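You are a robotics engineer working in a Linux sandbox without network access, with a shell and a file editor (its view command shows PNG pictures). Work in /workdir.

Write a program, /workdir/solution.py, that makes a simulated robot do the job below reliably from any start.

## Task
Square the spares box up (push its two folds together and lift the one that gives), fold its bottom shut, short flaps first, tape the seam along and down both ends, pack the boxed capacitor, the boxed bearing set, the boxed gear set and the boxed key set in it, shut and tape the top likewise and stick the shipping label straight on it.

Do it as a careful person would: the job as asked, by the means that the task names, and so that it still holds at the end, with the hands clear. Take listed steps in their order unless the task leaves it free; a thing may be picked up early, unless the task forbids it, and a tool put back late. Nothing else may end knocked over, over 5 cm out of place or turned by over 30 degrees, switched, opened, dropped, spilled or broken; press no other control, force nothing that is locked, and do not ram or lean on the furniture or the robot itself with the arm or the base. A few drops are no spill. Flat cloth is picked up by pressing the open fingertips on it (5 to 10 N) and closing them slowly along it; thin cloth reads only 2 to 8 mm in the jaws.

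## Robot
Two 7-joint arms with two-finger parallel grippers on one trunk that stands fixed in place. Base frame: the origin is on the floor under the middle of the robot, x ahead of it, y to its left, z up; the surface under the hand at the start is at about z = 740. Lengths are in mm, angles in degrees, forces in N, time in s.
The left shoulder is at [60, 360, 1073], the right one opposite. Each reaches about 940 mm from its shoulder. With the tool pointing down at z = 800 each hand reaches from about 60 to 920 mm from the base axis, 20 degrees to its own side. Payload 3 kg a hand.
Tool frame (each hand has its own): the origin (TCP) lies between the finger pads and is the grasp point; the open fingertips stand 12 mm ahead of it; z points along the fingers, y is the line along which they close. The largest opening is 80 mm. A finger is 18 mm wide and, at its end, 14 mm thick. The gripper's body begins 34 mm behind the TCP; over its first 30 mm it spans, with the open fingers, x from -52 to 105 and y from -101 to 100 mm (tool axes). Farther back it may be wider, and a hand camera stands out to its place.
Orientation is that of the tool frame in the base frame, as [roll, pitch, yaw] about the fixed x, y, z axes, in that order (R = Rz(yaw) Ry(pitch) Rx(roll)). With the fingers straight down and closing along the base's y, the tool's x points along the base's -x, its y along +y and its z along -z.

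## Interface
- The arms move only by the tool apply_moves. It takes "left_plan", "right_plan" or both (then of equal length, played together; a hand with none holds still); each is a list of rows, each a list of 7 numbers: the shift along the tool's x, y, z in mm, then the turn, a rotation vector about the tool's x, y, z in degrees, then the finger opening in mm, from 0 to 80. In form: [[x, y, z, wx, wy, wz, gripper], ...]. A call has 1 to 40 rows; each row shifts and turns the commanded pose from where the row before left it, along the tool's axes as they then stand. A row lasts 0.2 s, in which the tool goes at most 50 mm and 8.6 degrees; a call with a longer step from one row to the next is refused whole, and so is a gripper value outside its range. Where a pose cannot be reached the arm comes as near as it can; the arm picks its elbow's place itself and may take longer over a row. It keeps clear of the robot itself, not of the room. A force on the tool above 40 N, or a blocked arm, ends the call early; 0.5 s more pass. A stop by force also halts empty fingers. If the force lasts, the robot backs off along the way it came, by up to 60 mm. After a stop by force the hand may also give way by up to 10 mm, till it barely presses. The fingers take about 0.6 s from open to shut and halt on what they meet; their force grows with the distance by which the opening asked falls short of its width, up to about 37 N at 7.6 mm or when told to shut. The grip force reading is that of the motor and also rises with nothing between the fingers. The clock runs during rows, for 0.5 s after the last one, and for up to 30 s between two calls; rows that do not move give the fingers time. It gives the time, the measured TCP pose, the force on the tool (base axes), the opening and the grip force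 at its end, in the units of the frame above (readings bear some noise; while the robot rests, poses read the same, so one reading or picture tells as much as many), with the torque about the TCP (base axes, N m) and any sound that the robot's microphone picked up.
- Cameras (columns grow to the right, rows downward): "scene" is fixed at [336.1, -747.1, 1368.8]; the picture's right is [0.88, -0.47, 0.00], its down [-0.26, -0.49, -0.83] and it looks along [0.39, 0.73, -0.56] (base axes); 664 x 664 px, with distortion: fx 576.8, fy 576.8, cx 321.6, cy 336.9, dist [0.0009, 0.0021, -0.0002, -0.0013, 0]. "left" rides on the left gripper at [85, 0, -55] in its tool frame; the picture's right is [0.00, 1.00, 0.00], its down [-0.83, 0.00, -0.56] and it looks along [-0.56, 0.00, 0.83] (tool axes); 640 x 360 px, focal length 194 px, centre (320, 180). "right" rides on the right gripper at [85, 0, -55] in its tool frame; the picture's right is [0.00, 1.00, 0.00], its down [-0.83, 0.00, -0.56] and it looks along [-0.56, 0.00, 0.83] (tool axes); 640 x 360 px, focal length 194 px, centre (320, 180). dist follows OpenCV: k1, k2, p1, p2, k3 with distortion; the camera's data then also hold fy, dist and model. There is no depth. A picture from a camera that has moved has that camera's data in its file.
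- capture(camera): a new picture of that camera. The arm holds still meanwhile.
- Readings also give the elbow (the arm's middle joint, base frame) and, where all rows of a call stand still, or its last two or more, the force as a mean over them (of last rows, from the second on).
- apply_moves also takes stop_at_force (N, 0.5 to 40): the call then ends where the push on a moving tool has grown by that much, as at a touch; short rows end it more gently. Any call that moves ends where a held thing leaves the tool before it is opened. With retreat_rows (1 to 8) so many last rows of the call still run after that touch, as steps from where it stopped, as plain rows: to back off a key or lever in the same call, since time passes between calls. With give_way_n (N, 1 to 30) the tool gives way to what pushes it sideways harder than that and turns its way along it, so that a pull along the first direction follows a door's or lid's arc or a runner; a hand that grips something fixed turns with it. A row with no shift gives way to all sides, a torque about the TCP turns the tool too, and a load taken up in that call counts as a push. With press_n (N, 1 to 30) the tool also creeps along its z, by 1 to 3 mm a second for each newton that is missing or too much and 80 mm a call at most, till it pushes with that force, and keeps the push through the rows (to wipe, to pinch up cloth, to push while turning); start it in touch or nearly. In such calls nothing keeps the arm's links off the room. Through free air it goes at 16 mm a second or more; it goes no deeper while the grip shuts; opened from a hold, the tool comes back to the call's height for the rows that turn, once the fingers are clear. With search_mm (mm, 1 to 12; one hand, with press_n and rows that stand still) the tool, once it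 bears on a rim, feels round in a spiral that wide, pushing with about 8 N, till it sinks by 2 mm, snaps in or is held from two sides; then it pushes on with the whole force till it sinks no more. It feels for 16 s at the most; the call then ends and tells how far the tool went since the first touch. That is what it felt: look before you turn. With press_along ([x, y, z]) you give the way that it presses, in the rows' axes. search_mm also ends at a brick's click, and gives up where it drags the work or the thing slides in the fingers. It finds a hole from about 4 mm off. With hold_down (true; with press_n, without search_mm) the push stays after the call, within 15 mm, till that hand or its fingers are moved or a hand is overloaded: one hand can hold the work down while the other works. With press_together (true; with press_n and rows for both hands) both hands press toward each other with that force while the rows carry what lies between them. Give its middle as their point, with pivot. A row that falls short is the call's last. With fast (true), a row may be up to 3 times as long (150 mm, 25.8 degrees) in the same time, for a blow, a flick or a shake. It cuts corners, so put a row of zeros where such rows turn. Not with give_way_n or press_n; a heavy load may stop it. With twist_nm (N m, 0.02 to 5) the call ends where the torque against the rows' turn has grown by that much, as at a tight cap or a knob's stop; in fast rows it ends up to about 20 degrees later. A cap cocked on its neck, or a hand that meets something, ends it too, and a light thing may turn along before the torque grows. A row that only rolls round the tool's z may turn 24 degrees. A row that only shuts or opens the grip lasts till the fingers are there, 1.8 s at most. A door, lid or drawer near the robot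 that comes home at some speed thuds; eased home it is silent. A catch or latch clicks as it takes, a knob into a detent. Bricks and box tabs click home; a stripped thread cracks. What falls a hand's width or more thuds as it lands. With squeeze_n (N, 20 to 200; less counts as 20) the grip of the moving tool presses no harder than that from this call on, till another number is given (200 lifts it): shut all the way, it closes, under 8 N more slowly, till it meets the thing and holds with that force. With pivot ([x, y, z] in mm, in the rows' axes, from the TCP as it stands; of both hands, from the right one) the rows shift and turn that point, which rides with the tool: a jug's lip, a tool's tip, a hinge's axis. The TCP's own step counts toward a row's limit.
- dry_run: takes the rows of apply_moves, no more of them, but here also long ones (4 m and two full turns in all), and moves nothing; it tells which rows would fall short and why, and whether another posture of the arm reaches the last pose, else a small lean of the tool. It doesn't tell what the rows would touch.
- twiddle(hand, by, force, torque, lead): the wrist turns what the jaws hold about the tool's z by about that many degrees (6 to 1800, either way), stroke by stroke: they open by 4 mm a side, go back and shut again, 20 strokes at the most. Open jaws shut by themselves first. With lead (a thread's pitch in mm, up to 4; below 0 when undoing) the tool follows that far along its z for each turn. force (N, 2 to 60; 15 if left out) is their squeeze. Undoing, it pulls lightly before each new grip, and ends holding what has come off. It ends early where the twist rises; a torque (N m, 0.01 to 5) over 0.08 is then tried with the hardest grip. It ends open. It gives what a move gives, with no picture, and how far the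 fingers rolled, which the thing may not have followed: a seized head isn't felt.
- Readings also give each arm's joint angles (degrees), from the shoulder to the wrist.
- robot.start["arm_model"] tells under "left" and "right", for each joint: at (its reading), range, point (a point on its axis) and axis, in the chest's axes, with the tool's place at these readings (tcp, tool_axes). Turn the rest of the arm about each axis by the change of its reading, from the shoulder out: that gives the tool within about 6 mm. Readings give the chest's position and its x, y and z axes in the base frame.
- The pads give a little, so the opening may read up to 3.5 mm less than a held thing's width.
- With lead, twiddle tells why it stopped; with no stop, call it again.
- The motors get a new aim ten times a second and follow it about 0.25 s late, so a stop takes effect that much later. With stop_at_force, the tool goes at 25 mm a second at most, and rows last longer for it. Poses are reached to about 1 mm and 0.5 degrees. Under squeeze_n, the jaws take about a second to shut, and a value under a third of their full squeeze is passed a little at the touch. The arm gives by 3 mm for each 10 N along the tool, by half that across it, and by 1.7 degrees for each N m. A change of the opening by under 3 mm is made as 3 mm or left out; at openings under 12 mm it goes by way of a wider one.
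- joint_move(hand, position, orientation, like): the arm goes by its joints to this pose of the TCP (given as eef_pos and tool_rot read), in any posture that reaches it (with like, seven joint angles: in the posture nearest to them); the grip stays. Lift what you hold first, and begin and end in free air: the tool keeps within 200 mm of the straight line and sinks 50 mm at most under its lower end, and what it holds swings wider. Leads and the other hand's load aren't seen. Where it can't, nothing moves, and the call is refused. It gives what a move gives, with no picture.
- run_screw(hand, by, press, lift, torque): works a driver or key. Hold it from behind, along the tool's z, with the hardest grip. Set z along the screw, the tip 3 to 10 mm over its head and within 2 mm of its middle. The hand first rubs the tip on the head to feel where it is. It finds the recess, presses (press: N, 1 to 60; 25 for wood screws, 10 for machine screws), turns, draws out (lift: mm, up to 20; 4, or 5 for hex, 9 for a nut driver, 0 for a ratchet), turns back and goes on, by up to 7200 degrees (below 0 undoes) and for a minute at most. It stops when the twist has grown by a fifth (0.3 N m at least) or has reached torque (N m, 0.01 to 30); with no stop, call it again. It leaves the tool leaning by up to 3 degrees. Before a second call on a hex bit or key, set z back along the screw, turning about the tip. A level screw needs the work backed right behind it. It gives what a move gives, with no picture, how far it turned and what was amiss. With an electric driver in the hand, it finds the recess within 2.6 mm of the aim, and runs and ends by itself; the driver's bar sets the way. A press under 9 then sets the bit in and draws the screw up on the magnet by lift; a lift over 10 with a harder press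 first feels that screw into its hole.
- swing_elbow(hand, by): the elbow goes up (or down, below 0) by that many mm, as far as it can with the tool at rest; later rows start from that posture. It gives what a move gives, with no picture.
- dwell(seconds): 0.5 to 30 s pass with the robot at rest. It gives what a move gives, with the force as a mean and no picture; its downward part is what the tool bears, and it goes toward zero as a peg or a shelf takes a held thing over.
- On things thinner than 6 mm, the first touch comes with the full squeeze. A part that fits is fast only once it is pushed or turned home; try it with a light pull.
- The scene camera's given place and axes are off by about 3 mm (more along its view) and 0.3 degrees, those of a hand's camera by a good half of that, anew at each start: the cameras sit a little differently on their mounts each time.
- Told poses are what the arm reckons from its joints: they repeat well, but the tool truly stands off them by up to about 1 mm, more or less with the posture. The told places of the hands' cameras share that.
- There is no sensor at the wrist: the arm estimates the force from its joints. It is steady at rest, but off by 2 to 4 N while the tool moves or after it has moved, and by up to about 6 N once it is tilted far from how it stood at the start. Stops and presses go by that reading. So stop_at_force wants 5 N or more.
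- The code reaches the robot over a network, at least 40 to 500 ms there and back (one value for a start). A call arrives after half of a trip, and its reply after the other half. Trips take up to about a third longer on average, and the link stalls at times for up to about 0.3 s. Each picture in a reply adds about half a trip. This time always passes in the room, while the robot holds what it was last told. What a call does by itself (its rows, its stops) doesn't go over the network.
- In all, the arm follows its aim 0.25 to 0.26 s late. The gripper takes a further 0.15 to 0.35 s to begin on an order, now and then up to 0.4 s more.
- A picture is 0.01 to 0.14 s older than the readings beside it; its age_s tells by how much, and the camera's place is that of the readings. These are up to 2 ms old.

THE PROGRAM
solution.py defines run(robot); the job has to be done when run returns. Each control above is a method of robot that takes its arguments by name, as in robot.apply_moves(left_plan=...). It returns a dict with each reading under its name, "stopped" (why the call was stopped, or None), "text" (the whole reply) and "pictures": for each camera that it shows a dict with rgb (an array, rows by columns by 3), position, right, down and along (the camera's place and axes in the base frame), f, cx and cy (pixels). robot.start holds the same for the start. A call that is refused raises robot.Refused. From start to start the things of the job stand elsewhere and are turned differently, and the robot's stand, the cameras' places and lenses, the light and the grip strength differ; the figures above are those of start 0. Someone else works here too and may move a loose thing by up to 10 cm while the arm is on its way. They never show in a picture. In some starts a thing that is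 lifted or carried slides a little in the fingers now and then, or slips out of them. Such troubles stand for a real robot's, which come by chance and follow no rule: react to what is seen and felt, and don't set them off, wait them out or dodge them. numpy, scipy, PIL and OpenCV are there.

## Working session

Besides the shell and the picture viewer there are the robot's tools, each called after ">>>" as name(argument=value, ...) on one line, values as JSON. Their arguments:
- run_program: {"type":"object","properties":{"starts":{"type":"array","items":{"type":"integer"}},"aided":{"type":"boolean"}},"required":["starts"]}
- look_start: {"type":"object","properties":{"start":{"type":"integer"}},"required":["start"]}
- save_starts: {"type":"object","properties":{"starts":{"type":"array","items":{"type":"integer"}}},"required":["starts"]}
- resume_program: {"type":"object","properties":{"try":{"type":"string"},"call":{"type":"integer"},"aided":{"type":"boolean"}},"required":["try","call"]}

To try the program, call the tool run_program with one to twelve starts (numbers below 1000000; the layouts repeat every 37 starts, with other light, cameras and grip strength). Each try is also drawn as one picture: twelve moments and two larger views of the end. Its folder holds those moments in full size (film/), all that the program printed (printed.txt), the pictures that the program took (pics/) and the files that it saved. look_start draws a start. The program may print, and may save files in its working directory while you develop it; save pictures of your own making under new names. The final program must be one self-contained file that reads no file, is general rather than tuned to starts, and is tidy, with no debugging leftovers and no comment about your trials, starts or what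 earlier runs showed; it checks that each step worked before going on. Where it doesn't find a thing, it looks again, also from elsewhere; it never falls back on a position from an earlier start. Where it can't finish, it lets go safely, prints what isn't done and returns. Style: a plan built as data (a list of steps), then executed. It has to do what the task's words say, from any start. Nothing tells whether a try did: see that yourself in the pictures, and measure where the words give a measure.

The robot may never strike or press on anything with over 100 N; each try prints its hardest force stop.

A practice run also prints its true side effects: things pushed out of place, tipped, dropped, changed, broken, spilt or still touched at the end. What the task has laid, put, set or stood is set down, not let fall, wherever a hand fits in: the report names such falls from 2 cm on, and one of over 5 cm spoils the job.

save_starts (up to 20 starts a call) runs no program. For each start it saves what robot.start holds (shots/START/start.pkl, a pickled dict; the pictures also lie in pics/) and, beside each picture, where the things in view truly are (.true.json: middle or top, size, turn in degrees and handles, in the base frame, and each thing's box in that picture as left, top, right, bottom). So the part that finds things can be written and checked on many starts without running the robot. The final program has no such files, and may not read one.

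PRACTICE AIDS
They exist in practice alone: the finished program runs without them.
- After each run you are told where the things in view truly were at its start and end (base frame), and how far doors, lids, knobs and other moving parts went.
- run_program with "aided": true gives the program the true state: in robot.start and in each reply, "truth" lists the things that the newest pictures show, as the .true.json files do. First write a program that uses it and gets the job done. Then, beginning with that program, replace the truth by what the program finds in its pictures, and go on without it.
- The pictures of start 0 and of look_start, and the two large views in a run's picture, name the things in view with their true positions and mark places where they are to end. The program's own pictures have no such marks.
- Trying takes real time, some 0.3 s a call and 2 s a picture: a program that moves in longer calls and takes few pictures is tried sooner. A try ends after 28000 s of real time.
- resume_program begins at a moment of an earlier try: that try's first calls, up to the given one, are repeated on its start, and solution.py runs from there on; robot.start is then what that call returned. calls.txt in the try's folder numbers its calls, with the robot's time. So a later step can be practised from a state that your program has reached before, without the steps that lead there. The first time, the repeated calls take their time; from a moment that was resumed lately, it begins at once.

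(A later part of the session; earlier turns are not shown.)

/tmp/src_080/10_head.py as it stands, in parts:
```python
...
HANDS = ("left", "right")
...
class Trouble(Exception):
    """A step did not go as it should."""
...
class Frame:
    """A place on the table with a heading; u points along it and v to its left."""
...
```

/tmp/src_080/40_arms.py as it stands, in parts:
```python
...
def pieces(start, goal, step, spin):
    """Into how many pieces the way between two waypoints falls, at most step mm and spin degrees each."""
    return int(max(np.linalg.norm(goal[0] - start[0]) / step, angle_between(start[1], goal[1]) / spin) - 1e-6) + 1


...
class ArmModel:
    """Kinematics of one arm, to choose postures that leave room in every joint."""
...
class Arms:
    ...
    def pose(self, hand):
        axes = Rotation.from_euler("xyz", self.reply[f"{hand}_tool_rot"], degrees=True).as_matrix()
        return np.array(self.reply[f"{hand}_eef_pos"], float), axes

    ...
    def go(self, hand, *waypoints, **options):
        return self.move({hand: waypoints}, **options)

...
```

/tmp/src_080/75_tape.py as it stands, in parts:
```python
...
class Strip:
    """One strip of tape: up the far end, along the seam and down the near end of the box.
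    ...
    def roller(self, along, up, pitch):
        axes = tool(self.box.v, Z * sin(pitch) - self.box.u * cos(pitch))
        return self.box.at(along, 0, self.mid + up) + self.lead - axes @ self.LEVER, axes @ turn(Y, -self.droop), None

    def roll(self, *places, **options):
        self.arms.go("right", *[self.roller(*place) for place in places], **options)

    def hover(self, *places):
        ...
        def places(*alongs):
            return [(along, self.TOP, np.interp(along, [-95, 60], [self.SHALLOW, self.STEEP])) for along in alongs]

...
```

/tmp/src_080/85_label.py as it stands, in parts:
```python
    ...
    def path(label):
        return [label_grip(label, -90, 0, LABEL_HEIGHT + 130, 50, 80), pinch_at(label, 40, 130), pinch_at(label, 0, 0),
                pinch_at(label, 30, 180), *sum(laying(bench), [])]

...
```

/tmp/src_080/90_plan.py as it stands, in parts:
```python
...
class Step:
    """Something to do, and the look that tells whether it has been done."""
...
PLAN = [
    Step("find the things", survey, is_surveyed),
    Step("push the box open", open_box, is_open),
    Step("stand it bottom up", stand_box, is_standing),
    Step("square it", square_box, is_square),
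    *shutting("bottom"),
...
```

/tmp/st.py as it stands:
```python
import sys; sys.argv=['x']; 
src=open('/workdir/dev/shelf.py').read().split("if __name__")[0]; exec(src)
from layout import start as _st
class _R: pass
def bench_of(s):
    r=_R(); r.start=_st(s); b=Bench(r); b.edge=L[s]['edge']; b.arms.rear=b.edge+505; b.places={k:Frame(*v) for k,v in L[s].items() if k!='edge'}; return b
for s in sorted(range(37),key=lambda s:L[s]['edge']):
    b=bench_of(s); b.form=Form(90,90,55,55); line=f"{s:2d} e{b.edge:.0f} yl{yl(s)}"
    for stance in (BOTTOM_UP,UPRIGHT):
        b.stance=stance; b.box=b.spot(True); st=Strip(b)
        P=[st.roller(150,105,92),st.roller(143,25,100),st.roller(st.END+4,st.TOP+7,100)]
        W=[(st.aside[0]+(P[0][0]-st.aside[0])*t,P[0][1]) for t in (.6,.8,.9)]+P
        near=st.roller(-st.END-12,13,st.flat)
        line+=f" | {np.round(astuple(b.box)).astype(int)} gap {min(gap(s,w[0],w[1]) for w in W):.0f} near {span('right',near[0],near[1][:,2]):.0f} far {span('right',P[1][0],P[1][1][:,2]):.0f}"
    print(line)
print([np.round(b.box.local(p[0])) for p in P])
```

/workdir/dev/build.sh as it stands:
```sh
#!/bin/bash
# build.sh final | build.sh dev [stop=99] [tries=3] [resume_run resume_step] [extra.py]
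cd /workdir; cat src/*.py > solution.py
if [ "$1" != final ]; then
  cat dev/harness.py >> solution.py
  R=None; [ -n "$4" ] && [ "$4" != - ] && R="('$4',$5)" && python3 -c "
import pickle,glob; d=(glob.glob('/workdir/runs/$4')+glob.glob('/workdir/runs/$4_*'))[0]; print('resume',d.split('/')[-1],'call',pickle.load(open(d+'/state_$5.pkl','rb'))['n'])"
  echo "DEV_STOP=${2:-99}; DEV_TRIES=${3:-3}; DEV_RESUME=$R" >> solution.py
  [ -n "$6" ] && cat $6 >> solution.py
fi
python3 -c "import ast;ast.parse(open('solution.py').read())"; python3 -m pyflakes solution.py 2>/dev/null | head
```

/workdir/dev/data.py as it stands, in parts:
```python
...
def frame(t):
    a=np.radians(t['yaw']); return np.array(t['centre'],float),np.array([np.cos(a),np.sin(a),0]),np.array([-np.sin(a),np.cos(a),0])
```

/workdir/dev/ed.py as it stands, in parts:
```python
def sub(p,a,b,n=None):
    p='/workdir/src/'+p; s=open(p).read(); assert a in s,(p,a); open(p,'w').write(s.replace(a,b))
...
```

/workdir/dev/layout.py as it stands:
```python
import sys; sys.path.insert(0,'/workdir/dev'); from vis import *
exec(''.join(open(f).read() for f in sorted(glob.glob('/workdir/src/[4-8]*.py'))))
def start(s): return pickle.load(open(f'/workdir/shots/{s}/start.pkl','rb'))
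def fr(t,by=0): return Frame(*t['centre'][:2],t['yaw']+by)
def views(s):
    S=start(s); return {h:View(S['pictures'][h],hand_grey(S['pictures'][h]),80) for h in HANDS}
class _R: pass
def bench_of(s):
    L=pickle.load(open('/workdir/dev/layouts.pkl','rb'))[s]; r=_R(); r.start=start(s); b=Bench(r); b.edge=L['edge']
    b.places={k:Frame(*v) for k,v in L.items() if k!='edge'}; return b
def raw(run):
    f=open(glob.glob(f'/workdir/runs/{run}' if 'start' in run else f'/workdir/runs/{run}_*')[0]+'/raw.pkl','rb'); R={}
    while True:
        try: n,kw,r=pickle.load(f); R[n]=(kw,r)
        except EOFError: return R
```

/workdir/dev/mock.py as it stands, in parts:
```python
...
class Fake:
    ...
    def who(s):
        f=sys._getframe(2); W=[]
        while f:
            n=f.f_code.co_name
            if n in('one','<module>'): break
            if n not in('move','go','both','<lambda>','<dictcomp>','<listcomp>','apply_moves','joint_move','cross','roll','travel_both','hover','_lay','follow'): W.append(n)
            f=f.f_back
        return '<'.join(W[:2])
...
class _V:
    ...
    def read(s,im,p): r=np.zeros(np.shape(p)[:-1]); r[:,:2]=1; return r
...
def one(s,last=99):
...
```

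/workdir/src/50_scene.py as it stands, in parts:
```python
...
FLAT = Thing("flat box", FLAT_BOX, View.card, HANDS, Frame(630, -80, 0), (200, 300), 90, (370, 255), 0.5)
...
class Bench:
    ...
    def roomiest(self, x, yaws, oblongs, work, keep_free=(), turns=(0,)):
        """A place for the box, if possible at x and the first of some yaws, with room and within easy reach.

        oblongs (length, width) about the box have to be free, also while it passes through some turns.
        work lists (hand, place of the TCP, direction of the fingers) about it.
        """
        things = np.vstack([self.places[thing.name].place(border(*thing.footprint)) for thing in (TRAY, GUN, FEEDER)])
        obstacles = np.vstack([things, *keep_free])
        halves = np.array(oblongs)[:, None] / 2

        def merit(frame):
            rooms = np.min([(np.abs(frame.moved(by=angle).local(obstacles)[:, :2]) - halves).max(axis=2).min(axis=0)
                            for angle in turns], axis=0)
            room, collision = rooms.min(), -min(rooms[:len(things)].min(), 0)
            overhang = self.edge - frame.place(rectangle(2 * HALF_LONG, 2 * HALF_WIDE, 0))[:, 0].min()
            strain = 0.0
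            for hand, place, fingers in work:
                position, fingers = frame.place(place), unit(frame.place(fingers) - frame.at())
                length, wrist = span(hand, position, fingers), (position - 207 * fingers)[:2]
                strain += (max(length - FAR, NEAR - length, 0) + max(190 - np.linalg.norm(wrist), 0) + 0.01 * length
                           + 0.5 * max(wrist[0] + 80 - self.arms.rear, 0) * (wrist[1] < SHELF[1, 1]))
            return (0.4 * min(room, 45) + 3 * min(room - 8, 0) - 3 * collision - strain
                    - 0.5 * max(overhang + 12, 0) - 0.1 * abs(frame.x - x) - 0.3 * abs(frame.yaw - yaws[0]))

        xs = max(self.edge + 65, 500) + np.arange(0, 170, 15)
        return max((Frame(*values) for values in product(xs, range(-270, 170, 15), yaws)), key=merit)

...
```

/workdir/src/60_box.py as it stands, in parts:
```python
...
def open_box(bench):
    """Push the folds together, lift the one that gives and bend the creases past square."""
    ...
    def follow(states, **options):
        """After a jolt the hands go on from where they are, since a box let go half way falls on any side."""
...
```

```bash
cd /workdir && cat src/85_label.py; awk "/^== 23 /{f=1} /^== 24 /{f=0} f" runs/080_start58/log.txt | sed -E 's/apply_moves //; s/\| l [^|]*//; s/<outcome.*[0-9] \|/ |/' | cut -c1-170 | head -40; cat runs/080_start101/printed.txt
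```

```text
# ---------------------------------------------------------------------------- labelling

def label_grip(frame, along, across, up, pitch, opening=None):
    """The waypoint of the right hand, pointing along a frame and down, with its jaws one above the other."""
    return frame.at(along, across, up), tool(frame.u * cos(pitch) - Z * sin(pitch), -frame.v), opening


def laying(bench):
    """Stages of the right hand's way: to above the lid, down to it, off the label and away."""
    box, lid = bench.box.facing(0), bench.mid + LID + 2
    stages = ([(-20, 170, 70), (-7, 150, 42), (-7, 105, 42)],
              [(-7, 88, 42), (-9, 78, 42), (-22, 65, 42), (-32, 50, 45), (-38, 35, 48)],
              [(-47, 42, 48), (-64, 56, 48)],
              [(-110, 110, 48), (-130, 150, 48)])
    return [[label_grip(box, along, LABEL_ACROSS, lid + up, pitch) for along, up, pitch in stage] for stage in stages]


def take_label(bench):
    """Pinch the end of the label that juts from the feeder, and peel it off upward."""
    arms = bench.arms
    arms.park("left")
    arms.headroom = 255
    bench.loads.clear()

    def pinch_at(label, back, up, opening=None):
        return label_grip(label, 9 - LABEL_LONG / 2 - back, 0, LABEL_HEIGHT + up, 46, opening)

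    def path(label):
        return [label_grip(label, -90, 0, LABEL_HEIGHT + 130, 50, 80), pinch_at(label, 40, 130), pinch_at(label, 0, 0),
                pinch_at(label, 30, 180), *sum(laying(bench), [])]

    label = bench.see(FEEDER, "right", path)
    grip = partial(pinch_at, label)
    arms.go("right", grip(40, 130, 36), grip(28, 55), step=25)
    if arms.go("right", grip(24, 27), grip(0, 2), step=5, stop_at_force=8):
        raise Trouble("the hand met something at the feeder")
    for closing in ((0, 4, 22), (-2, 10, 13), (-5, 17, 6), (-6, 21, 0), (-6, 23, 0)):
        with suppress(Loss):
            arms.go("right", grip(*closing), step=3, rest=1)
    bench.loads["right"] = Load(1)
    arms.go("right", grip(-6, 75), step=5)
    arms.go("right", grip(30, 180), step=12)


def is_label_taken(bench):
    view = bench.arms.look("right")
    _, quality = fit([(view, view.label())], LABEL, bench.places[FEEDER.name], (110, 110), 30, 8)
    return bench.holds("right") and quality < 0.7


def lay_label(bench):
    """Let the label's free end down on the lid, hold it there and draw the fingers off the other end."""
    arms, box, lid = bench.arms, bench.box.facing(0), bench.mid + LID + 2
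    above, down, off, away = laying(bench)

    def left(along, up, across=LABEL_ACROSS + 10):
        return tips_at(box.at(along, across, lid + up), leaning(unit(box.u + 3.3 * box.v), 31), box.v, 0)

    arms.go("right", above[0], step=30)
    arms.travel({"left": left(45, 110, 110)})
    arms.go("right", *above, step=25)
    arms.go("right", *down, step=3)
    arms.go("left", left(48, 60, 60), left(43, 20), step=20)
    arms.go("left", left(43, -5), step=3, rest=1)
    bench.release("right", 11)
    arms.go("right", *off, step=2)
    arms.go("right", *away, step=20)
    arms.park("right")
    for along in (0, -43):
        arms.go("left", shifted(arms.aim["left"], 20 * Z), left(along, 15), step=15)
        arms.go("left", left(along, -5), step=4, rest=1)
    arms.go("left", shifted(arms.aim["left"], 40 * Z), step=10)


def stick_label(bench):
    if bench.holds("right"):
        bench.watch_box("left")
        lay_label(bench)


def is_labelled(bench):
    """The label lies wholly on the lid, and straight."""
    if bench.holds("right"):
        return False
    bench.see_box()
    box, shape = bench.box.facing(0), [rectangle(LABEL_LONG, LABEL_WIDE, bench.mid + LID)]
    evidence = [(view, view.label()) for view in bench.views]
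    label, quality = fit(evidence, shape, box, (70, 70), 45)
    label = refine(evidence, lambda: shape, label)[0]
    return quality > 0.5 and abs(label.yaw - box.yaw) < 8 and box.holds(label.place(shape[0]), 232, 162)


== 23 peel the label off
451 t964.7 cross:772<travel:794<park:808 | r [ 473.  -440.3 1103.4] F[-2.4 -2.5  0.3] w79.9
452 t968.3 joint_move swing:761<travel:793<peer:813 | r [ 777.2 -417.8  995.8] F[-1.8 -2.3  4.2] w79.9
453 t969.9 cross:772<travel:794<peer:813 | r [ 777.2 -348.6  945. ] F[-3.5 -2.   2.6] w79.9
454 t969.9 capture look:687<peer:814<see:957 right
      fit [ 854.  -284.    38.5] q0.94
      fit refined [ 853.1 -285.6   38.3] [] q0.88
455 t971.6 take_label:1900 | r [ 793.7 -332.3  870.4] F[-1.5 -1.4  1.4] w36.4
456 t974.8 take_label:1901 | r [ 815.7 -314.7  816.9] F[-2.6 -2.2  4.2] w36.4
457 t976.2 take_label:1905 | r [ 815.8 -314.7  818.1] F[-2.2 -2.1  5.2] w22.3
458 t977.4 take_label:1905 | r [ 816.4 -315.   824.4] F[-3.4 -2.6  6.4] w11.2 STOP stopped in row 4 (right hand): the force on the tool passed its limit at 40 N (the read
      >> stopped in row 4 (right hand): the force on the tool passed its limit at 40 N (the readings are from after the stop); the commanded pose is now the measured one
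459 t979.0 grip:739<get_clear:2004 | r [ 816.3 -315.6  822.9] F[-3.3 -0.1  3.3] w44.3
460 t979.9 get_clear:2008 | r [ 800.  -328.3  844.7] F[-3.3 -2.1  2.3] w44.3
461 t981.3 rise:756<get_clear:2009 | r [ 800.6 -327.9  992.8] F[-4.  -4.5  2.7] w44.3
462 t981.3 capture look:687<is_label_taken:1912<outcome:2018 right
      fit [ 855.1 -283.6   38.3] q0.95
463 t982.5 cross:772<travel:794<park:808 | r [ 800.7 -327.9  993.2] F[-4.1 -4.1  2.8] w44.3
464 t984.2 cross:772<travel:794<peer:813 | r [ 783.4 -341.3  944.3] F[-3.1 -0.9  4.5] w79.9
465 t984.2 capture look:687<peer:814<see:957 right
      fit [ 855.1 -283.6   38.3] q0.95
      fit refined [ 855.1 -284.7   37.9] [] q0.91
466 t985.9 take_label:1900 | r [ 794.6 -331.5  869.5] F[-2.  -2.2  3. ] w36.4
467 t989.0 take_label:1901 | r [ 815.6 -314.7  815.8] F[-2.2 -2.3  1.6] w36.4
468 t990.5 take_label:1905 | r [ 816.4 -314.5  817.6] F[-2.6 -2.2  1.8] w22.3
469 t992.4 take_label:1905 | r [ 817.6 -313.9  823.7] F[-4.1 -4.6  3.3] w14.0
470 t994.0 take_label:1905 | r [ 820.1 -311.6  833.9] F[-1.  -2.3  3.2] w5.4 STOP stopped in row 4 (right hand): the held thing left the tool; the commanded pose is now t
      >> stopped in row 4 (right hand): the held thing left the tool; the commanded pose is now the measured one
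471 t995.2 take_label:1905 | r [ 822.4 -310.1  837.3] F[-1.8 -1.6  6.5] w0.4
472 t996.1 take_label:1905 | r [ 822.3 -310.8  837.3] F[-1.2 -1.9  2.8] w0.4
473 t998.9 take_label:1907 | r [ 822.1 -310.7  889.4] F[-2.1 -2.4  2.8] w0.4
474 t1001.4 take_label:1908 | r [ 793.2 -333.2  994.7] F[-1.6 -1.5  3.2] w0.4
475 t1001.4 capture look:687<is_label_taken:1912<outcome:2018 right
      fit [ 865.1 -262.7   37.9] q0.28
tape the bottom: the roller does not bear on the box
end 24@492 stick the labe t1097 
```

```bash
cd /workdir && sleep 400; cat /tmp/mock_a.txt; echo; cat /tmp/mock_b.txt
```

```text
board 1 l:open_box n1 0@21
body 2 l:swing<travel n2 60@23 83@3
clear 12 grip n3 -8@14 1@14 12@33
gun 1 r:open_box hand n3 0@13 3@18 5@34
gun 10 r:turn_over hand n1 8@13
joint 11 r:slide_box<open_wide q7 n1 0@33
shelf 8 r:bring_gun<tape_seam n1 7@13
stretch 12 l:take<take_part n1 5@14
stretch 24 l:lay_label<stick_label n1 5@31
```

```bash
cd /workdir && sleep 120; cat /tmp/mock_b.txt; cat > /tmp/m.py <<'E'
import sys; sys.argv=['x']
src=open('/workdir/dev/mock.py').read().split("if __name__")[0]; exec(src)
_e=ArmModel.effort
def eff(s,j,way,work):
    r=_e(s,j,way,work)
    if B.arms.robot.step==11: print('  eff',j.round(),round(r,1), s.follow(s.follow(j,way)[0],work)[0].round())
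    return r
ArmModel.effort=eff
R,sp=one(33,12); print({k:v for k,v in R.rec.items() if k[0]==11 and k[1] in('joint','miss')},sp[10],sp[11])
E
OMP_NUM_THREADS=1 python3 /tmp/m.py
```

```text
  eff [ 24.  26.  21.  78. -10.  77. -45.] 0.5 [ -1.  29.  30. 114.  33.  49. -27.]
  eff [  3.  -5.  -0. 119.  -0.  66. -87.] 876.6 [ -23.   13.   26.  138.   85.   33. -209.]
  eff [  -8.   17.   10.   98.   -3.   65. -182.] 856.0 [ -35.   15.   38.  138.   83.   30. -209.]
  eff [  21.   18.  -22.   98.    7.   66. -189.] 894.6 [   5.   12.   -4.  138.   89.   39. -209.]
  eff [  40.   23.  -45.   97.   17.   67. -195.] 894.0 [  27.   13.  -26.  138.   91.   43. -209.]
  eff [ -28.   20.   34.   98.  -12.   66. -177.] 8.1 [ -68.   30.   73.  143.   32.    9. -184.]
  eff [ -45.   26.   54.   97.  -23.   69. -170.] 8.2 [ -74.   40.   72.  145.  -11.    7. -152.]
  eff [ -3.  25.  29. 113.  33.  54. -27.] 0.3 [  6.  10.  34. 102.  -6.  70. -48.]
  eff [ -85.   26.   86.  146.   30.   15. -182.] 8.6 [-131.   14.  145.  125.   -9.   66.  -71.]
  eff [  6. -13.  -2. 127.  -1.  66. -86.] 0.2 [  9. -11.   2. 126.   1.  66. -79.]
{(11, 'miss'): (np.float64(-0.4362992158579237), 'r:slide_box<open_wide'), (11, 'joint'): (np.float64(0.0), 'r:slide_box<open_wide q7')} Frame(x=np.float64(610.0), y=-210, yaw=5) Frame(x=np.float64(565.0), y=-135, yaw=-30.0)
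```

```bash
cd /workdir && cat /tmp/mock_b.txt; python3 - <<'E'
import sys; sys.path.insert(0,'dev')
from ed import sub
sub('50_scene.py','''            return (0.4 * min(room, 45) + 3 * min(room - 8, 0) - 3 * collision - strain
''','''            return (0.4 * min(room, 45) + 3 * min(room - 8, 0) - 3 * collision - strain - 18 * (frame.yaw > 0)
''')
E
(cd dev && python3 /tmp/st.py) 2>&1 | cut -c1-150
```

```text
board 1 l:open_box n1 0@21
body 2 l:swing<travel n2 60@23 83@3
clear 12 grip n3 -8@14 1@14 12@33
feeder 10 r:turn_over n1 11@13
gun 1 r:open_box hand n3 0@13 3@18 5@34
joint 8 r:near_end<tape_seam q4 n1 4@0
joint 8 r:near_end<tape_seam q5 n1 1@5
joint 11 r:slide_box<open_wide q7 n1 0@33
joint 21 r:near_end<tape_seam q5 n1 2@7
shelf 8 r:bring_gun<tape_seam n2 -8@13 12@9
stretch 12 l:take<take_part n1 5@14
stretch 24 l:lay_label<stick_label n1 5@31
13 e335 yl485 | [ 635 -150  -15] gap 11 near 219 far 636 | [590 -60 -15] gap 93 near 259 far 601
23 e335 yl440 | [620 -90 -15] gap 56 near 241 far 622 | [605 -90 -15] gap 84 near 249 far 613
 0 e385 yl455 | [620 -90 -15] gap 98 near 241 far 622 | [590 -15   0] gap 118 near 258 far 668
 3 e385 yl495 | [605 -75 -15] gap 103 near 240 far 608 | [590   0   0] gap 106 near 266 far 672
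 4 e385 yl520 | [605 -30   0] gap 62 near 241 far 675 | [590  60   0] gap 122 near 305 far 688
 5 e385 yl595 | [515  15 -10] gap 168 near 247 far 557 | [575 120 -10] gap 163 near 378 far 654
 8 e385 yl535 | [605 -30   0] gap 53 near 241 far 675 | [590  75  -5] gap 141 near 328 far 672
 9 e385 yl460 | [500  60   0] gap 226 near 238 far 598 | [590 -45 -10] gap 135 near 255 far 623
15 e385 yl645 | [545  15  -5] gap 112 near 239 far 606 | [545 150   0] gap 148 near 352 far 681
18 e385 yl440 | [ 560 -180   15] gap 43 near 252 far 668 | [ 635 -120   -5] gap 54 near 252 far 681
21 e385 yl480 | [ 545 -180   15] gap 39 near 238 far 653 | [620 -75  -5] gap 70 near 254 far 669
26 e385 yl520 | [515  30  -5] gap 179 near 238 far 582 | [530  30   0] gap 163 near 247 far 622
34 e385 yl485 | [ 650 -135  -15] gap 45 near 239 far 651 | [605 -60  -5] gap 88 near 249 far 656
36 e385 yl440 | [ 650 -120  -15] gap 66 near 246 far 651 | [575   0   0] gap 142 near 256 far 657
16 e435 yl515 | [605 -30   0] gap 105 near 241 far 675 | [560  60   0] gap 195 near 287 far 660
19 e435 yl585 | [605 -15   0] gap 87 near 249 far 678 | [590  60   0] gap 140 near 305 far 688
20 e435 yl480 | [620 -45   0] gap 105 near 247 far 687 | [590  60   0] gap 182 near 305 far 688
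22 e435 yl430 | [ 650 -135   -5] gap 70 near 240 far 690 | [590 -30   0] gap 166 near 250 far 666
24 e435 yl580 | [590   0   0] gap 106 near 246 far 666 | [560 135   0] gap 200 near 346 far 688
25 e435 yl490 | [620 -90 -15] gap 131 near 241 far 622 | [590  15   0] gap 160 near 275 far 675
27 e435 yl465 | [ 650 -135   -5] gap 64 near 240 far 690 | [605 -45   0] gap 132 near 256 far 678
32 e435 yl490 | [ 635 -105  -15] gap 110 near 243 far 636 | [590  15   0] gap 160 near 275 far 675
 1 e485 yl625 | [610 -30   0] gap 127 near 245 far 680 | [610  75  -5] gap 175 near 340 far 691
 2 e485 yl425 | [ 640 -165    0] gap 103 near 242 far 699 | [610 -60   0] gap 184 near 254 far 680
 6 e485 yl535 | [625 -75   0] gap 115 near 240 far 688 | [610 -15   0] gap 158 near 273 far 688
 7 e485 yl580 | [610   0   0] gap 134 near 261 far 686 | [610 135 -15] gap 251 near 429 far 671
10 e485 yl565 | [610 -30   0] gap 132 near 245 far 680 | [610 -15   0] gap 149 near 273 far 688
11 e485 yl545 | [625 -75 -10] gap 139 near 242 far 649 | [610 -15   0] gap 154 near 273 far 688
12 e485 yl545 | [610   0   0] gap 145 near 261 far 686 | [610 -15   0] gap 154 near 273 far 688
14 e485 yl440 | [610 -30   0] gap 185 near 245 far 680 | [ 625 -120    0] gap 140 near 252 far 690
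28 e485 yl530 | [625 -60   0] gap 118 near 245 far 690 | [610 -15   0] gap 159 near 273 far 688
29 e485 yl545 | [625 -75   0] gap 115 near 240 far 688 | [610 -15   0] gap 154 near 273 far 688
30 e485 yl535 | [610 -45   0] gap 134 near 238 far 677 | [610  45  -5] gap 197 near 318 far 682
33 e485 yl425 | [ 625 -210    0] gap 115 near 234 far 686 | [ 625 -150    0] gap 136 near 250 far 689
35 e485 yl485 | [ 640 -150    0] gap 100 near 241 far 699 | [610 -60   0] gap 159 near 254 far 680
17 e535 yl545 | [ 660 -105  -10] gap 128 near 256 far 682 | [675   0 -15] gap 188 near 356 far 693
31 e535 yl430 | [ 660 -150  -10] gap 173 near 240 far 681 | [675 -75 -15] gap 215 near 309 far 683
[array([190.,   0., 328.]), array([206.,  -0., 241.]), array([193.,  -0., 289.])]
```

```bash
cd /workdir && python3 - <<'E'
import sys; sys.path.insert(0,'dev')
from ed import sub
sub('75_tape.py','''        self.arms.go("right", *[self.roller(*place) for place in places], **options)
''','''        """Lead the roller through places. At the end of its reach the arm may fall a little short."""
        path = [self.roller(*place) for place in places]
        try:
            self.arms.go("right", *path, **options)
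        except Refusal:
            if pieces(self.arms.pose("right"), path[-1], 9, 4) > 1:
                raise
''')
sub('50_scene.py','''        work lists (hand, place of the TCP, direction of the fingers) about it.
''','''        work lists (hand, place of the TCP, direction of the fingers) about it.
        A box that is turned to the left is awkward for the right wrist.
''')
E
cat > /tmp/e3.py <<'E'
def _exp(bench):
    a=bench.arms; a.reply=_ROBOT._r.start; a.aim={h:(*a.pose(h),0.0) for h in HANDS}; _ROBOT.n=20
    bench.box=Frame(531.,-166.2,-89.9); bench.places[FLAT.name]=bench.box
    real=a.move; k=[0]
    def fake(paths,**o):
        k[0]+=1
        if k[0]<6: return False
        if k[0]==6: raise Trouble('jolt')
        return real(paths,**o)
    a.move=fake; a.travel_both,tb=(lambda *x,**y:fake(0)),a.travel_both
    global place_flat_box
    place_flat_box=lambda b:None
    try: open_box(bench)
    finally: del a.move, a.travel_both
PLAN[1]=Step('exp',_exp,is_open,tries=1)
E
dev/build.sh dev 4 5 080_start50 1 /tmp/e3.py
```

```text
resume 080_start50 call 3
```

>>> resume_program(try="080_start50", call=20)

```text
start 50: the program ran to its end; ended at 101 s after 29 calls; force stops 1, the hardest at 40 N; side effects: none; picture: runs/081_start50/film.png
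truly, at the start (base frame, mm): spares box middle [525.0, -120.0, 742.0], turned -90.0 degrees; boxed capacitor middle [696.0, 230.0, 767.0], turned 147.0 degrees; spares box inside top [480.0, -120.0, 818.0], turned -90.0 degrees; boxed bearing set middle [610.0, 286.0, 766.0], turned 152.0 degrees; boxed gear set middle [641.0, 141.0, 769.0], turned 142.0 degrees; boxed key set middle [551.0, 188.0, 765.0], turned 159.0 degrees; shipping label middle [749.0, -345.0, 815.0], turned -90.0 degrees; picking board middle [625.0, 208.0, 746.0], turned 150.0 degrees; spares box back top flap middle [614.0, -270.0, 751.0], turned to 0.0 degrees (shut 90.0, open 0.0); spares box right top flap middle [610.0, -305.0, 744.0], turned to -0.0 degrees (shut 90.0, open 0.0); spares box back wall middle [525.0, -270.0, 751.0], turned to 178.0 degrees (shut 90.0, open 0.0); spares box right wall middle [525.0, -305.0, 744.0], turned to 2.0 degrees (shut 90.0, open 0.0); label feeder middle [775.0, -345.0, 777.0], turned -90.0 degrees; red tape gun middle [536.0, -489.0, 769.0], turned 0.0 degrees; spares box back bottom flap middle [436.0, -270.0, 751.0], turned to 0.0 degrees (shut 90.0, open 0.0); spares box right bottom flap middle [440.0, -305.0, 744.0], turned to -0.0 degrees (shut 90.0, open 0.0)
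truly, at the end (base frame, mm): spares box middle [468.0, -168.0, 866.0], turned -90.0 degrees; boxed capacitor middle [696.0, 230.0, 767.0], turned 147.0 degrees; spares box inside top [544.0, -168.0, 911.0], turned -90.0 degrees; boxed bearing set middle [610.0, 286.0, 766.0], turned 152.0 degrees; boxed gear set middle [641.0, 141.0, 769.0], turned 142.0 degrees; boxed key set middle [551.0, 188.0, 765.0], turned 159.0 degrees; shipping label middle [749.0, -345.0, 815.0], turned -90.0 degrees; spares box right bottom flap middle [544.0, -278.0, 951.0], turned to -1.5 degrees (shut 90.0, open 0.0); spares box left bottom flap middle [544.0, -53.0, 951.0], turned to -0.2 degrees (shut 90.0, open 0.0); spares box front bottom flap middle [468.0, -168.0, 955.0], turned to 0.1 degrees (shut 90.0, open 0.0); spares box back bottom flap middle [621.0, -162.0, 955.0], turned to -0.3 degrees (shut 90.0, open 0.0); spares box right wall middle [545.0, -277.0, 866.0], turned to 92.3 degrees (shut 90.0, open 0.0); spares box left wall middle [544.0, -53.0, 866.0], turned to 92.3 degrees (shut 90.0, open 0.0); spares box back wall middle [621.0, -162.0, 866.0], turned to 87.7 degrees (shut 90.0, open 0.0); spares box right top flap middle [544.0, -277.0, 782.0], turned to -0.0 degrees (shut 90.0, open 0.0); spares box left top flap middle [544.0, -53.0, 782.0], turned to 0.0 degrees (shut 90.0, open 0.0)
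truly, parts that move: spares box back top flap turns from 90 (shut) to 0 (open) degrees: 0 at the start, 0 to 0.2 on the way, 0.2 at the end; spares box right top flap turns from 90 (shut) to 0 (open) degrees: -0 at the start, -0 to -0 on the way, -0 at the end; spares box back wall turns from 90 (shut) to 0 (open) degrees: 178 at the start, 45 to 178 on the way, 87.7 at the end; spares box right wall turns from 90 (shut) to 0 (open) degrees: 2 at the start, 2 to 135 on the way, 92.3 at the end; spares box back bottom flap turns from 90 (shut) to 0 (open) degrees: 0 at the start, -9.4 to 0.5 on the way, -0.3 at the end; spares box right bottom flap turns from 90 (shut) to 0 (open) degrees: -0 at the start, -1.5 to -0 on the way, -1.5 at the end; spares box front bottom flap turns from 90 (shut) to 0 (open) degrees: 0 at the start, -0.8 to 0.4 on the way, 0.1 at the end; spares box left wall turns from 90 (shut) to 0 (open) degrees: 2 at the start, 2 to 135 on the way, 92.3 at the end
end 3@39 square it t100
```

```bash
cd /workdir && dev/build.sh dev 99 5 && rm -rf /tmp/src_082 && cp -r src /tmp/src_082 && tail -3 solution.py
```

```text
        if not ok: print('FAILED',L); return
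    save(len(PLAN)); print('end',L)
DEV_STOP=99; DEV_TRIES=5; DEV_RESUME=None
```

>>> run_program(starts=[87,92,95,78,83,75,76,77,79,88,91,105])

```text
start 87: the program ran to its end; ended at 1143 s after 478 calls; force stops 0; side effects: none; picture: runs/082_start87/film.png
truly, at the start (base frame, mm): spares box middle [525.0, -120.0, 742.0], turned -90.0 degrees; boxed capacitor middle [696.0, 230.0, 767.0], turned 147.0 degrees; spares box inside top [480.0, -120.0, 818.0], turned -90.0 degrees; boxed bearing set middle [610.0, 286.0, 766.0], turned 152.0 degrees; boxed gear set middle [641.0, 141.0, 769.0], turned 142.0 degrees; boxed key set middle [551.0, 188.0, 765.0], turned 159.0 degrees; shipping label middle [749.0, -345.0, 815.0], turned -90.0 degrees; spares box back top flap middle [614.0, -270.0, 751.0], turned to 0.0 degrees (shut 90.0, open 0.0); spares box back wall middle [525.0, -270.0, 751.0], turned to 178.0 degrees (shut 90.0, open 0.0); spares box right top flap middle [610.0, -305.0, 744.0], turned to -0.0 degrees (shut 90.0, open 0.0); spares box right wall middle [525.0, -305.0, 744.0], turned to 2.0 degrees (shut 90.0, open 0.0); picking board middle [625.0, 208.0, 746.0], turned 150.0 degrees; spares box back bottom flap middle [436.0, -270.0, 751.0], turned to 0.0 degrees (shut 90.0, open 0.0); spares box front top flap middle [614.0, -120.0, 742.0], turned to 0.0 degrees (shut 90.0, open 0.0); spares box right bottom flap middle [440.0, -305.0, 744.0], turned to -0.0 degrees (shut 90.0, open 0.0); label feeder middle [775.0, -345.0, 777.0], turned -90.0 degrees
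truly, at the end (base frame, mm): spares box middle [552.0, -147.0, 792.0], turned 168.0 degrees; shipping label middle [563.0, -103.0, 845.0], turned -103.0 degrees; spares box front top flap middle [560.0, -110.0, 843.0], turned to 90.3 degrees (shut 90.0, open 0.0); spares box back top flap middle [575.0, -34.0, 843.0], turned to 90.2 degrees (shut 90.0, open 0.0); spares box right top flap middle [496.0, -56.0, 839.0], turned to 90.0 degrees (shut 90.0, open 0.0); spares box left top flap middle [640.0, -88.0, 839.0], turned to 90.0 degrees (shut 90.0, open 0.0); spares box back wall middle [583.0, 3.0, 792.0], turned to 90.4 degrees (shut 90.0, open 0.0); spares box right wall middle [458.0, -48.0, 792.0], turned to 89.6 degrees (shut 90.0, open 0.0); spares box left wall middle [677.0, -96.0, 792.0], turned to 89.6 degrees (shut 90.0, open 0.0); spares box front bottom flap middle [560.0, -110.0, 742.0], turned to 90.0 degrees (shut 90.0, open 0.0); picking board middle [625.0, 208.0, 746.0], turned 150.0 degrees; label feeder middle [775.0, -345.0, 777.0], turned -90.0 degrees; red tape gun middle [538.0, -490.0, 769.0], turned 0.0 degrees
truly, parts that move: spares box back top flap turns from 90 (shut) to 0 (open) degrees: 0 at the start, -60.9 to 90.3 on the way, 90.2 at the end; spares box back wall turns from 90 (shut) to 0 (open) degrees: 178 at the start, 46.6 to 178 on the way, 90.4 at the end; spares box right top flap turns from 90 (shut) to 0 (open) degrees: -0 at the start, -0.3 to 114.5 on the way, 90 at the end; spares box right wall turns from 90 (shut) to 0 (open) degrees: 2 at the start, 2 to 133.4 on the way, 89.6 at the end; spares box back bottom flap turns from 90 (shut) to 0 (open) degrees: 0 at the start, -9 to 90.2 on the way, 90 at the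 end; spares box front top flap turns from 90 (shut) to 0 (open) degrees: 0 at the start, -60.9 to 90.3 on the way, 90.3 at the end; spares box right bottom flap turns from 90 (shut) to 0 (open) degrees: -0 at the start, -3.1 to 114.8 on the way, 89.7 at the end; spares box front bottom flap turns from 90 (shut) to 0 (open) degrees: 0 at the start, -0.7 to 90.3 on the way, 90 at the end
turn the box lengthwise: the left and the right hand stopped (out of reach)
end 24@457 stick the labe t1142

start 92: the program ran to its end; ended at 251 s after 113 calls; force stops 6, the hardest at 63 N; side effects: none; picture: runs/082_start92/film.png
truly, at the start (base frame, mm): spares box middle [583.0, -136.0, 742.0], turned -96.0 degrees; boxed capacitor middle [724.0, 195.0, 767.0], turned -167.0 degrees; spares box inside top [538.0, -131.0, 818.0], turned -96.0 degrees; boxed bearing set middle [624.0, 172.0, 766.0], turned -162.0 degrees; boxed gear set middle [750.0, 93.0, 769.0], turned -172.0 degrees; boxed key set middle [653.0, 61.0, 765.0], turned -155.0 degrees; shipping label middle [797.0, -351.0, 815.0], turned -95.0 degrees; spares box back wall middle [567.0, -285.0, 751.0], turned to 178.0 degrees (shut 90.0, open 0.0); spares box right wall middle [564.0, -320.0, 744.0], turned to 2.0 degrees (shut 90.0, open 0.0); spares box back bottom flap middle [479.0, -276.0, 751.0], turned to 0.0 degrees (shut 90.0, open 0.0); spares box back top flap middle [656.0, -294.0, 751.0], turned to 0.0 degrees (shut 90.0, open 0.0); spares box right bottom flap middle [479.0, -311.0, 744.0], turned to -0.0 degrees (shut 90.0, open 0.0); spares box right top flap middle [648.0, -328.0, 744.0], turned to -0.0 degrees (shut 90.0, open 0.0); picking board middle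 [691.0, 128.0, 746.0], turned -164.0 degrees; red tape gun middle [571.0, -505.0, 769.0], turned -11.0 degrees; spares box left bottom flap middle [502.0, -92.0, 748.0], turned to 0.0 degrees (shut 90.0, open 0.0)
truly, at the end (base frame, mm): spares box middle [602.0, -243.0, 866.0], turned -1.0 degrees; boxed capacitor middle [724.0, 195.0, 767.0], turned -167.0 degrees; spares box inside top [603.0, -166.0, 911.0], turned -1.0 degrees; boxed gear set middle [750.0, 93.0, 769.0], turned -172.0 degrees; boxed key set middle [653.0, 61.0, 765.0], turned -155.0 degrees; shipping label middle [797.0, -351.0, 815.0], turned -95.0 degrees; spares box back bottom flap middle [611.0, -90.0, 955.0], turned to 0.0 degrees (shut 90.0, open 0.0); spares box left bottom flap middle [530.0, -167.0, 927.0], turned to 68.2 degrees (shut 90.0, open 0.0); spares box back wall middle [611.0, -90.0, 866.0], turned to 92.7 degrees (shut 90.0, open 0.0); spares box left wall middle [494.0, -165.0, 866.0], turned to 87.2 degrees (shut 90.0, open 0.0); spares box right bottom flap middle [682.0, -166.0, 927.0], turned to 68.8 degrees (shut 90.0, open 0.0); spares box front bottom flap middle [602.0, -243.0, 955.0], turned to -0.1 degrees (shut 90.0, open 0.0); spares box back top flap middle [611.0, -90.0, 778.0], turned to 0.1 degrees (shut 90.0, open 0.0); spares box left top flap middle [494.0, -165.0, 782.0], turned to 0.0 degrees (shut 90.0, open 0.0); picking board middle [691.0, 128.0, 746.0], turned -164.0 degrees; spares box front top flap middle [602.0, -243.0, 778.0], turned to 0.0 degrees (shut 90.0, open 0.0)
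truly, parts that move: spares box back wall turns from 90 (shut) to 0 (open) degrees: 178 at the start, 45 to 178 on the way, 92.7 at the end; spares box right wall turns from 90 (shut) to 0 (open) degrees: 2 at the start, 2 to 135 on the way, 87.2 at the end; spares box back bottom flap turns from 90 (shut) to 0 (open) degrees: 0 at the start, -10.2 to 0.5 on the way, 0 at the end; spares box back top flap turns from 90 (shut) to 0 (open) degrees: 0 at the start, 0 to 0.1 on the way, 0.1 at the end; spares box right bottom flap turns from 90 (shut) to 0 (open) degrees: -0 at the start, -1.8 to 115.2 on the way, 68.8 at the end; spares box right top flap turns from 90 (shut) to 0 (open) degrees: -0 at the start, -0 to -0 on the way, -0 at the end; spares box left bottom flap turns from 90 (shut) to 0 (open) degrees: 0 at the start, -1.5 to 114.5 on the way, 68.2 at the end; spares box front bottom flap turns from 90 (shut) to 0 (open) degrees: 0 at the start, -0.5 to 0.4 on the way, -0.1 at the end
turn the box lengthwise: the left and the right hand stopped (out of reach)
   refused joint_move it found no way there; nothing moved
   refused joint_move it found no way there; nothing moved
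fold the first long bottom flap: the right hand stopped (out of reach)
   refused joint_move it found no way there; nothing moved
   refused joint_move it found no way there; nothing moved
fold the first long bottom flap: the right hand stopped (out of reach)
   refused joint_move it found no way there; nothing moved
fold the first long bottom flap: the left hand stopped (stopped in row 6 (left hand): the force on the tool passed its limit at 63 N (the readings are from after the stop) (hand on the other arm); the commanded pose is now the measured one)
   refused joint_move it found no way there; nothing moved
fold the first long bottom flap: the left hand stopped (stopped in row 3 (left hand): the force on the tool passed its limit at 63 N (the readings are from after the stop) (hand on the other arm); the commanded pose is now the measured one)
   refused joint_move it found no way there; nothing moved
fold the first long bottom flap: the left hand stopped (stopped in row 3 (left hand): the force on the tool passed its limit at 61 N (the readings are from after the stop) (hand on the other arm); the commanded pose is now the measured one)
   refused joint_move it found no way there; nothing moved
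fold the first long bottom flap: the left hand stopped (stopped in row 3 (left hand): the force on the tool passed its limit at 61 N (the readings are from after the stop) (hand on the other arm); the commanded pose is now the measured one)
FAILED 6@70 fold the first t251

start 95: the program ran to its end; ended at 299 s after 115 calls; force stops 0; side effects: none; picture: runs/082_start95/film.png
truly, at the start (base frame, mm): spares box middle [597.0, -134.0, 742.0], turned -102.0 degrees; boxed capacitor middle [713.0, 216.0, 767.0], turned 170.0 degrees; spares box inside top [553.0, -125.0, 818.0], turned -102.0 degrees; boxed bearing set middle [612.0, 233.0, 766.0], turned 176.0 degrees; boxed gear set middle [698.0, 112.0, 769.0], turned 166.0 degrees; boxed key set middle [596.0, 119.0, 765.0], turned -178.0 degrees; shipping label middle [851.0, -286.0, 815.0], turned -52.0 degrees; spares box back bottom flap middle [480.0, -262.0, 751.0], turned to 0.0 degrees (shut 90.0, open 0.0); spares box right bottom flap middle [476.0, -297.0, 744.0], turned to -0.0 degrees (shut 90.0, open 0.0); spares box back wall middle [566.0, -280.0, 751.0], turned to 178.0 degrees (shut 90.0, open 0.0); spares box right wall middle [559.0, -315.0, 744.0], turned to 2.0 degrees (shut 90.0, open 0.0); spares box front bottom flap middle [510.0, -116.0, 742.0], turned to 0.0 degrees (shut 90.0, open 0.0); picking board middle [656.0, 167.0, 746.0], turned 173.0 degrees; spares box left bottom flap middle [521.0, -82.0, 748.0], turned to 0.0 degrees (shut 90.0, open 0.0); spares box back top flap middle [653.0, -298.0, 751.0], turned to 0.0 degrees (shut 90.0, open 0.0); spares box right top flap middle [642.0, -332.0, 744.0], turned to -0.0 degrees (shut 90.0, open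 0.0)
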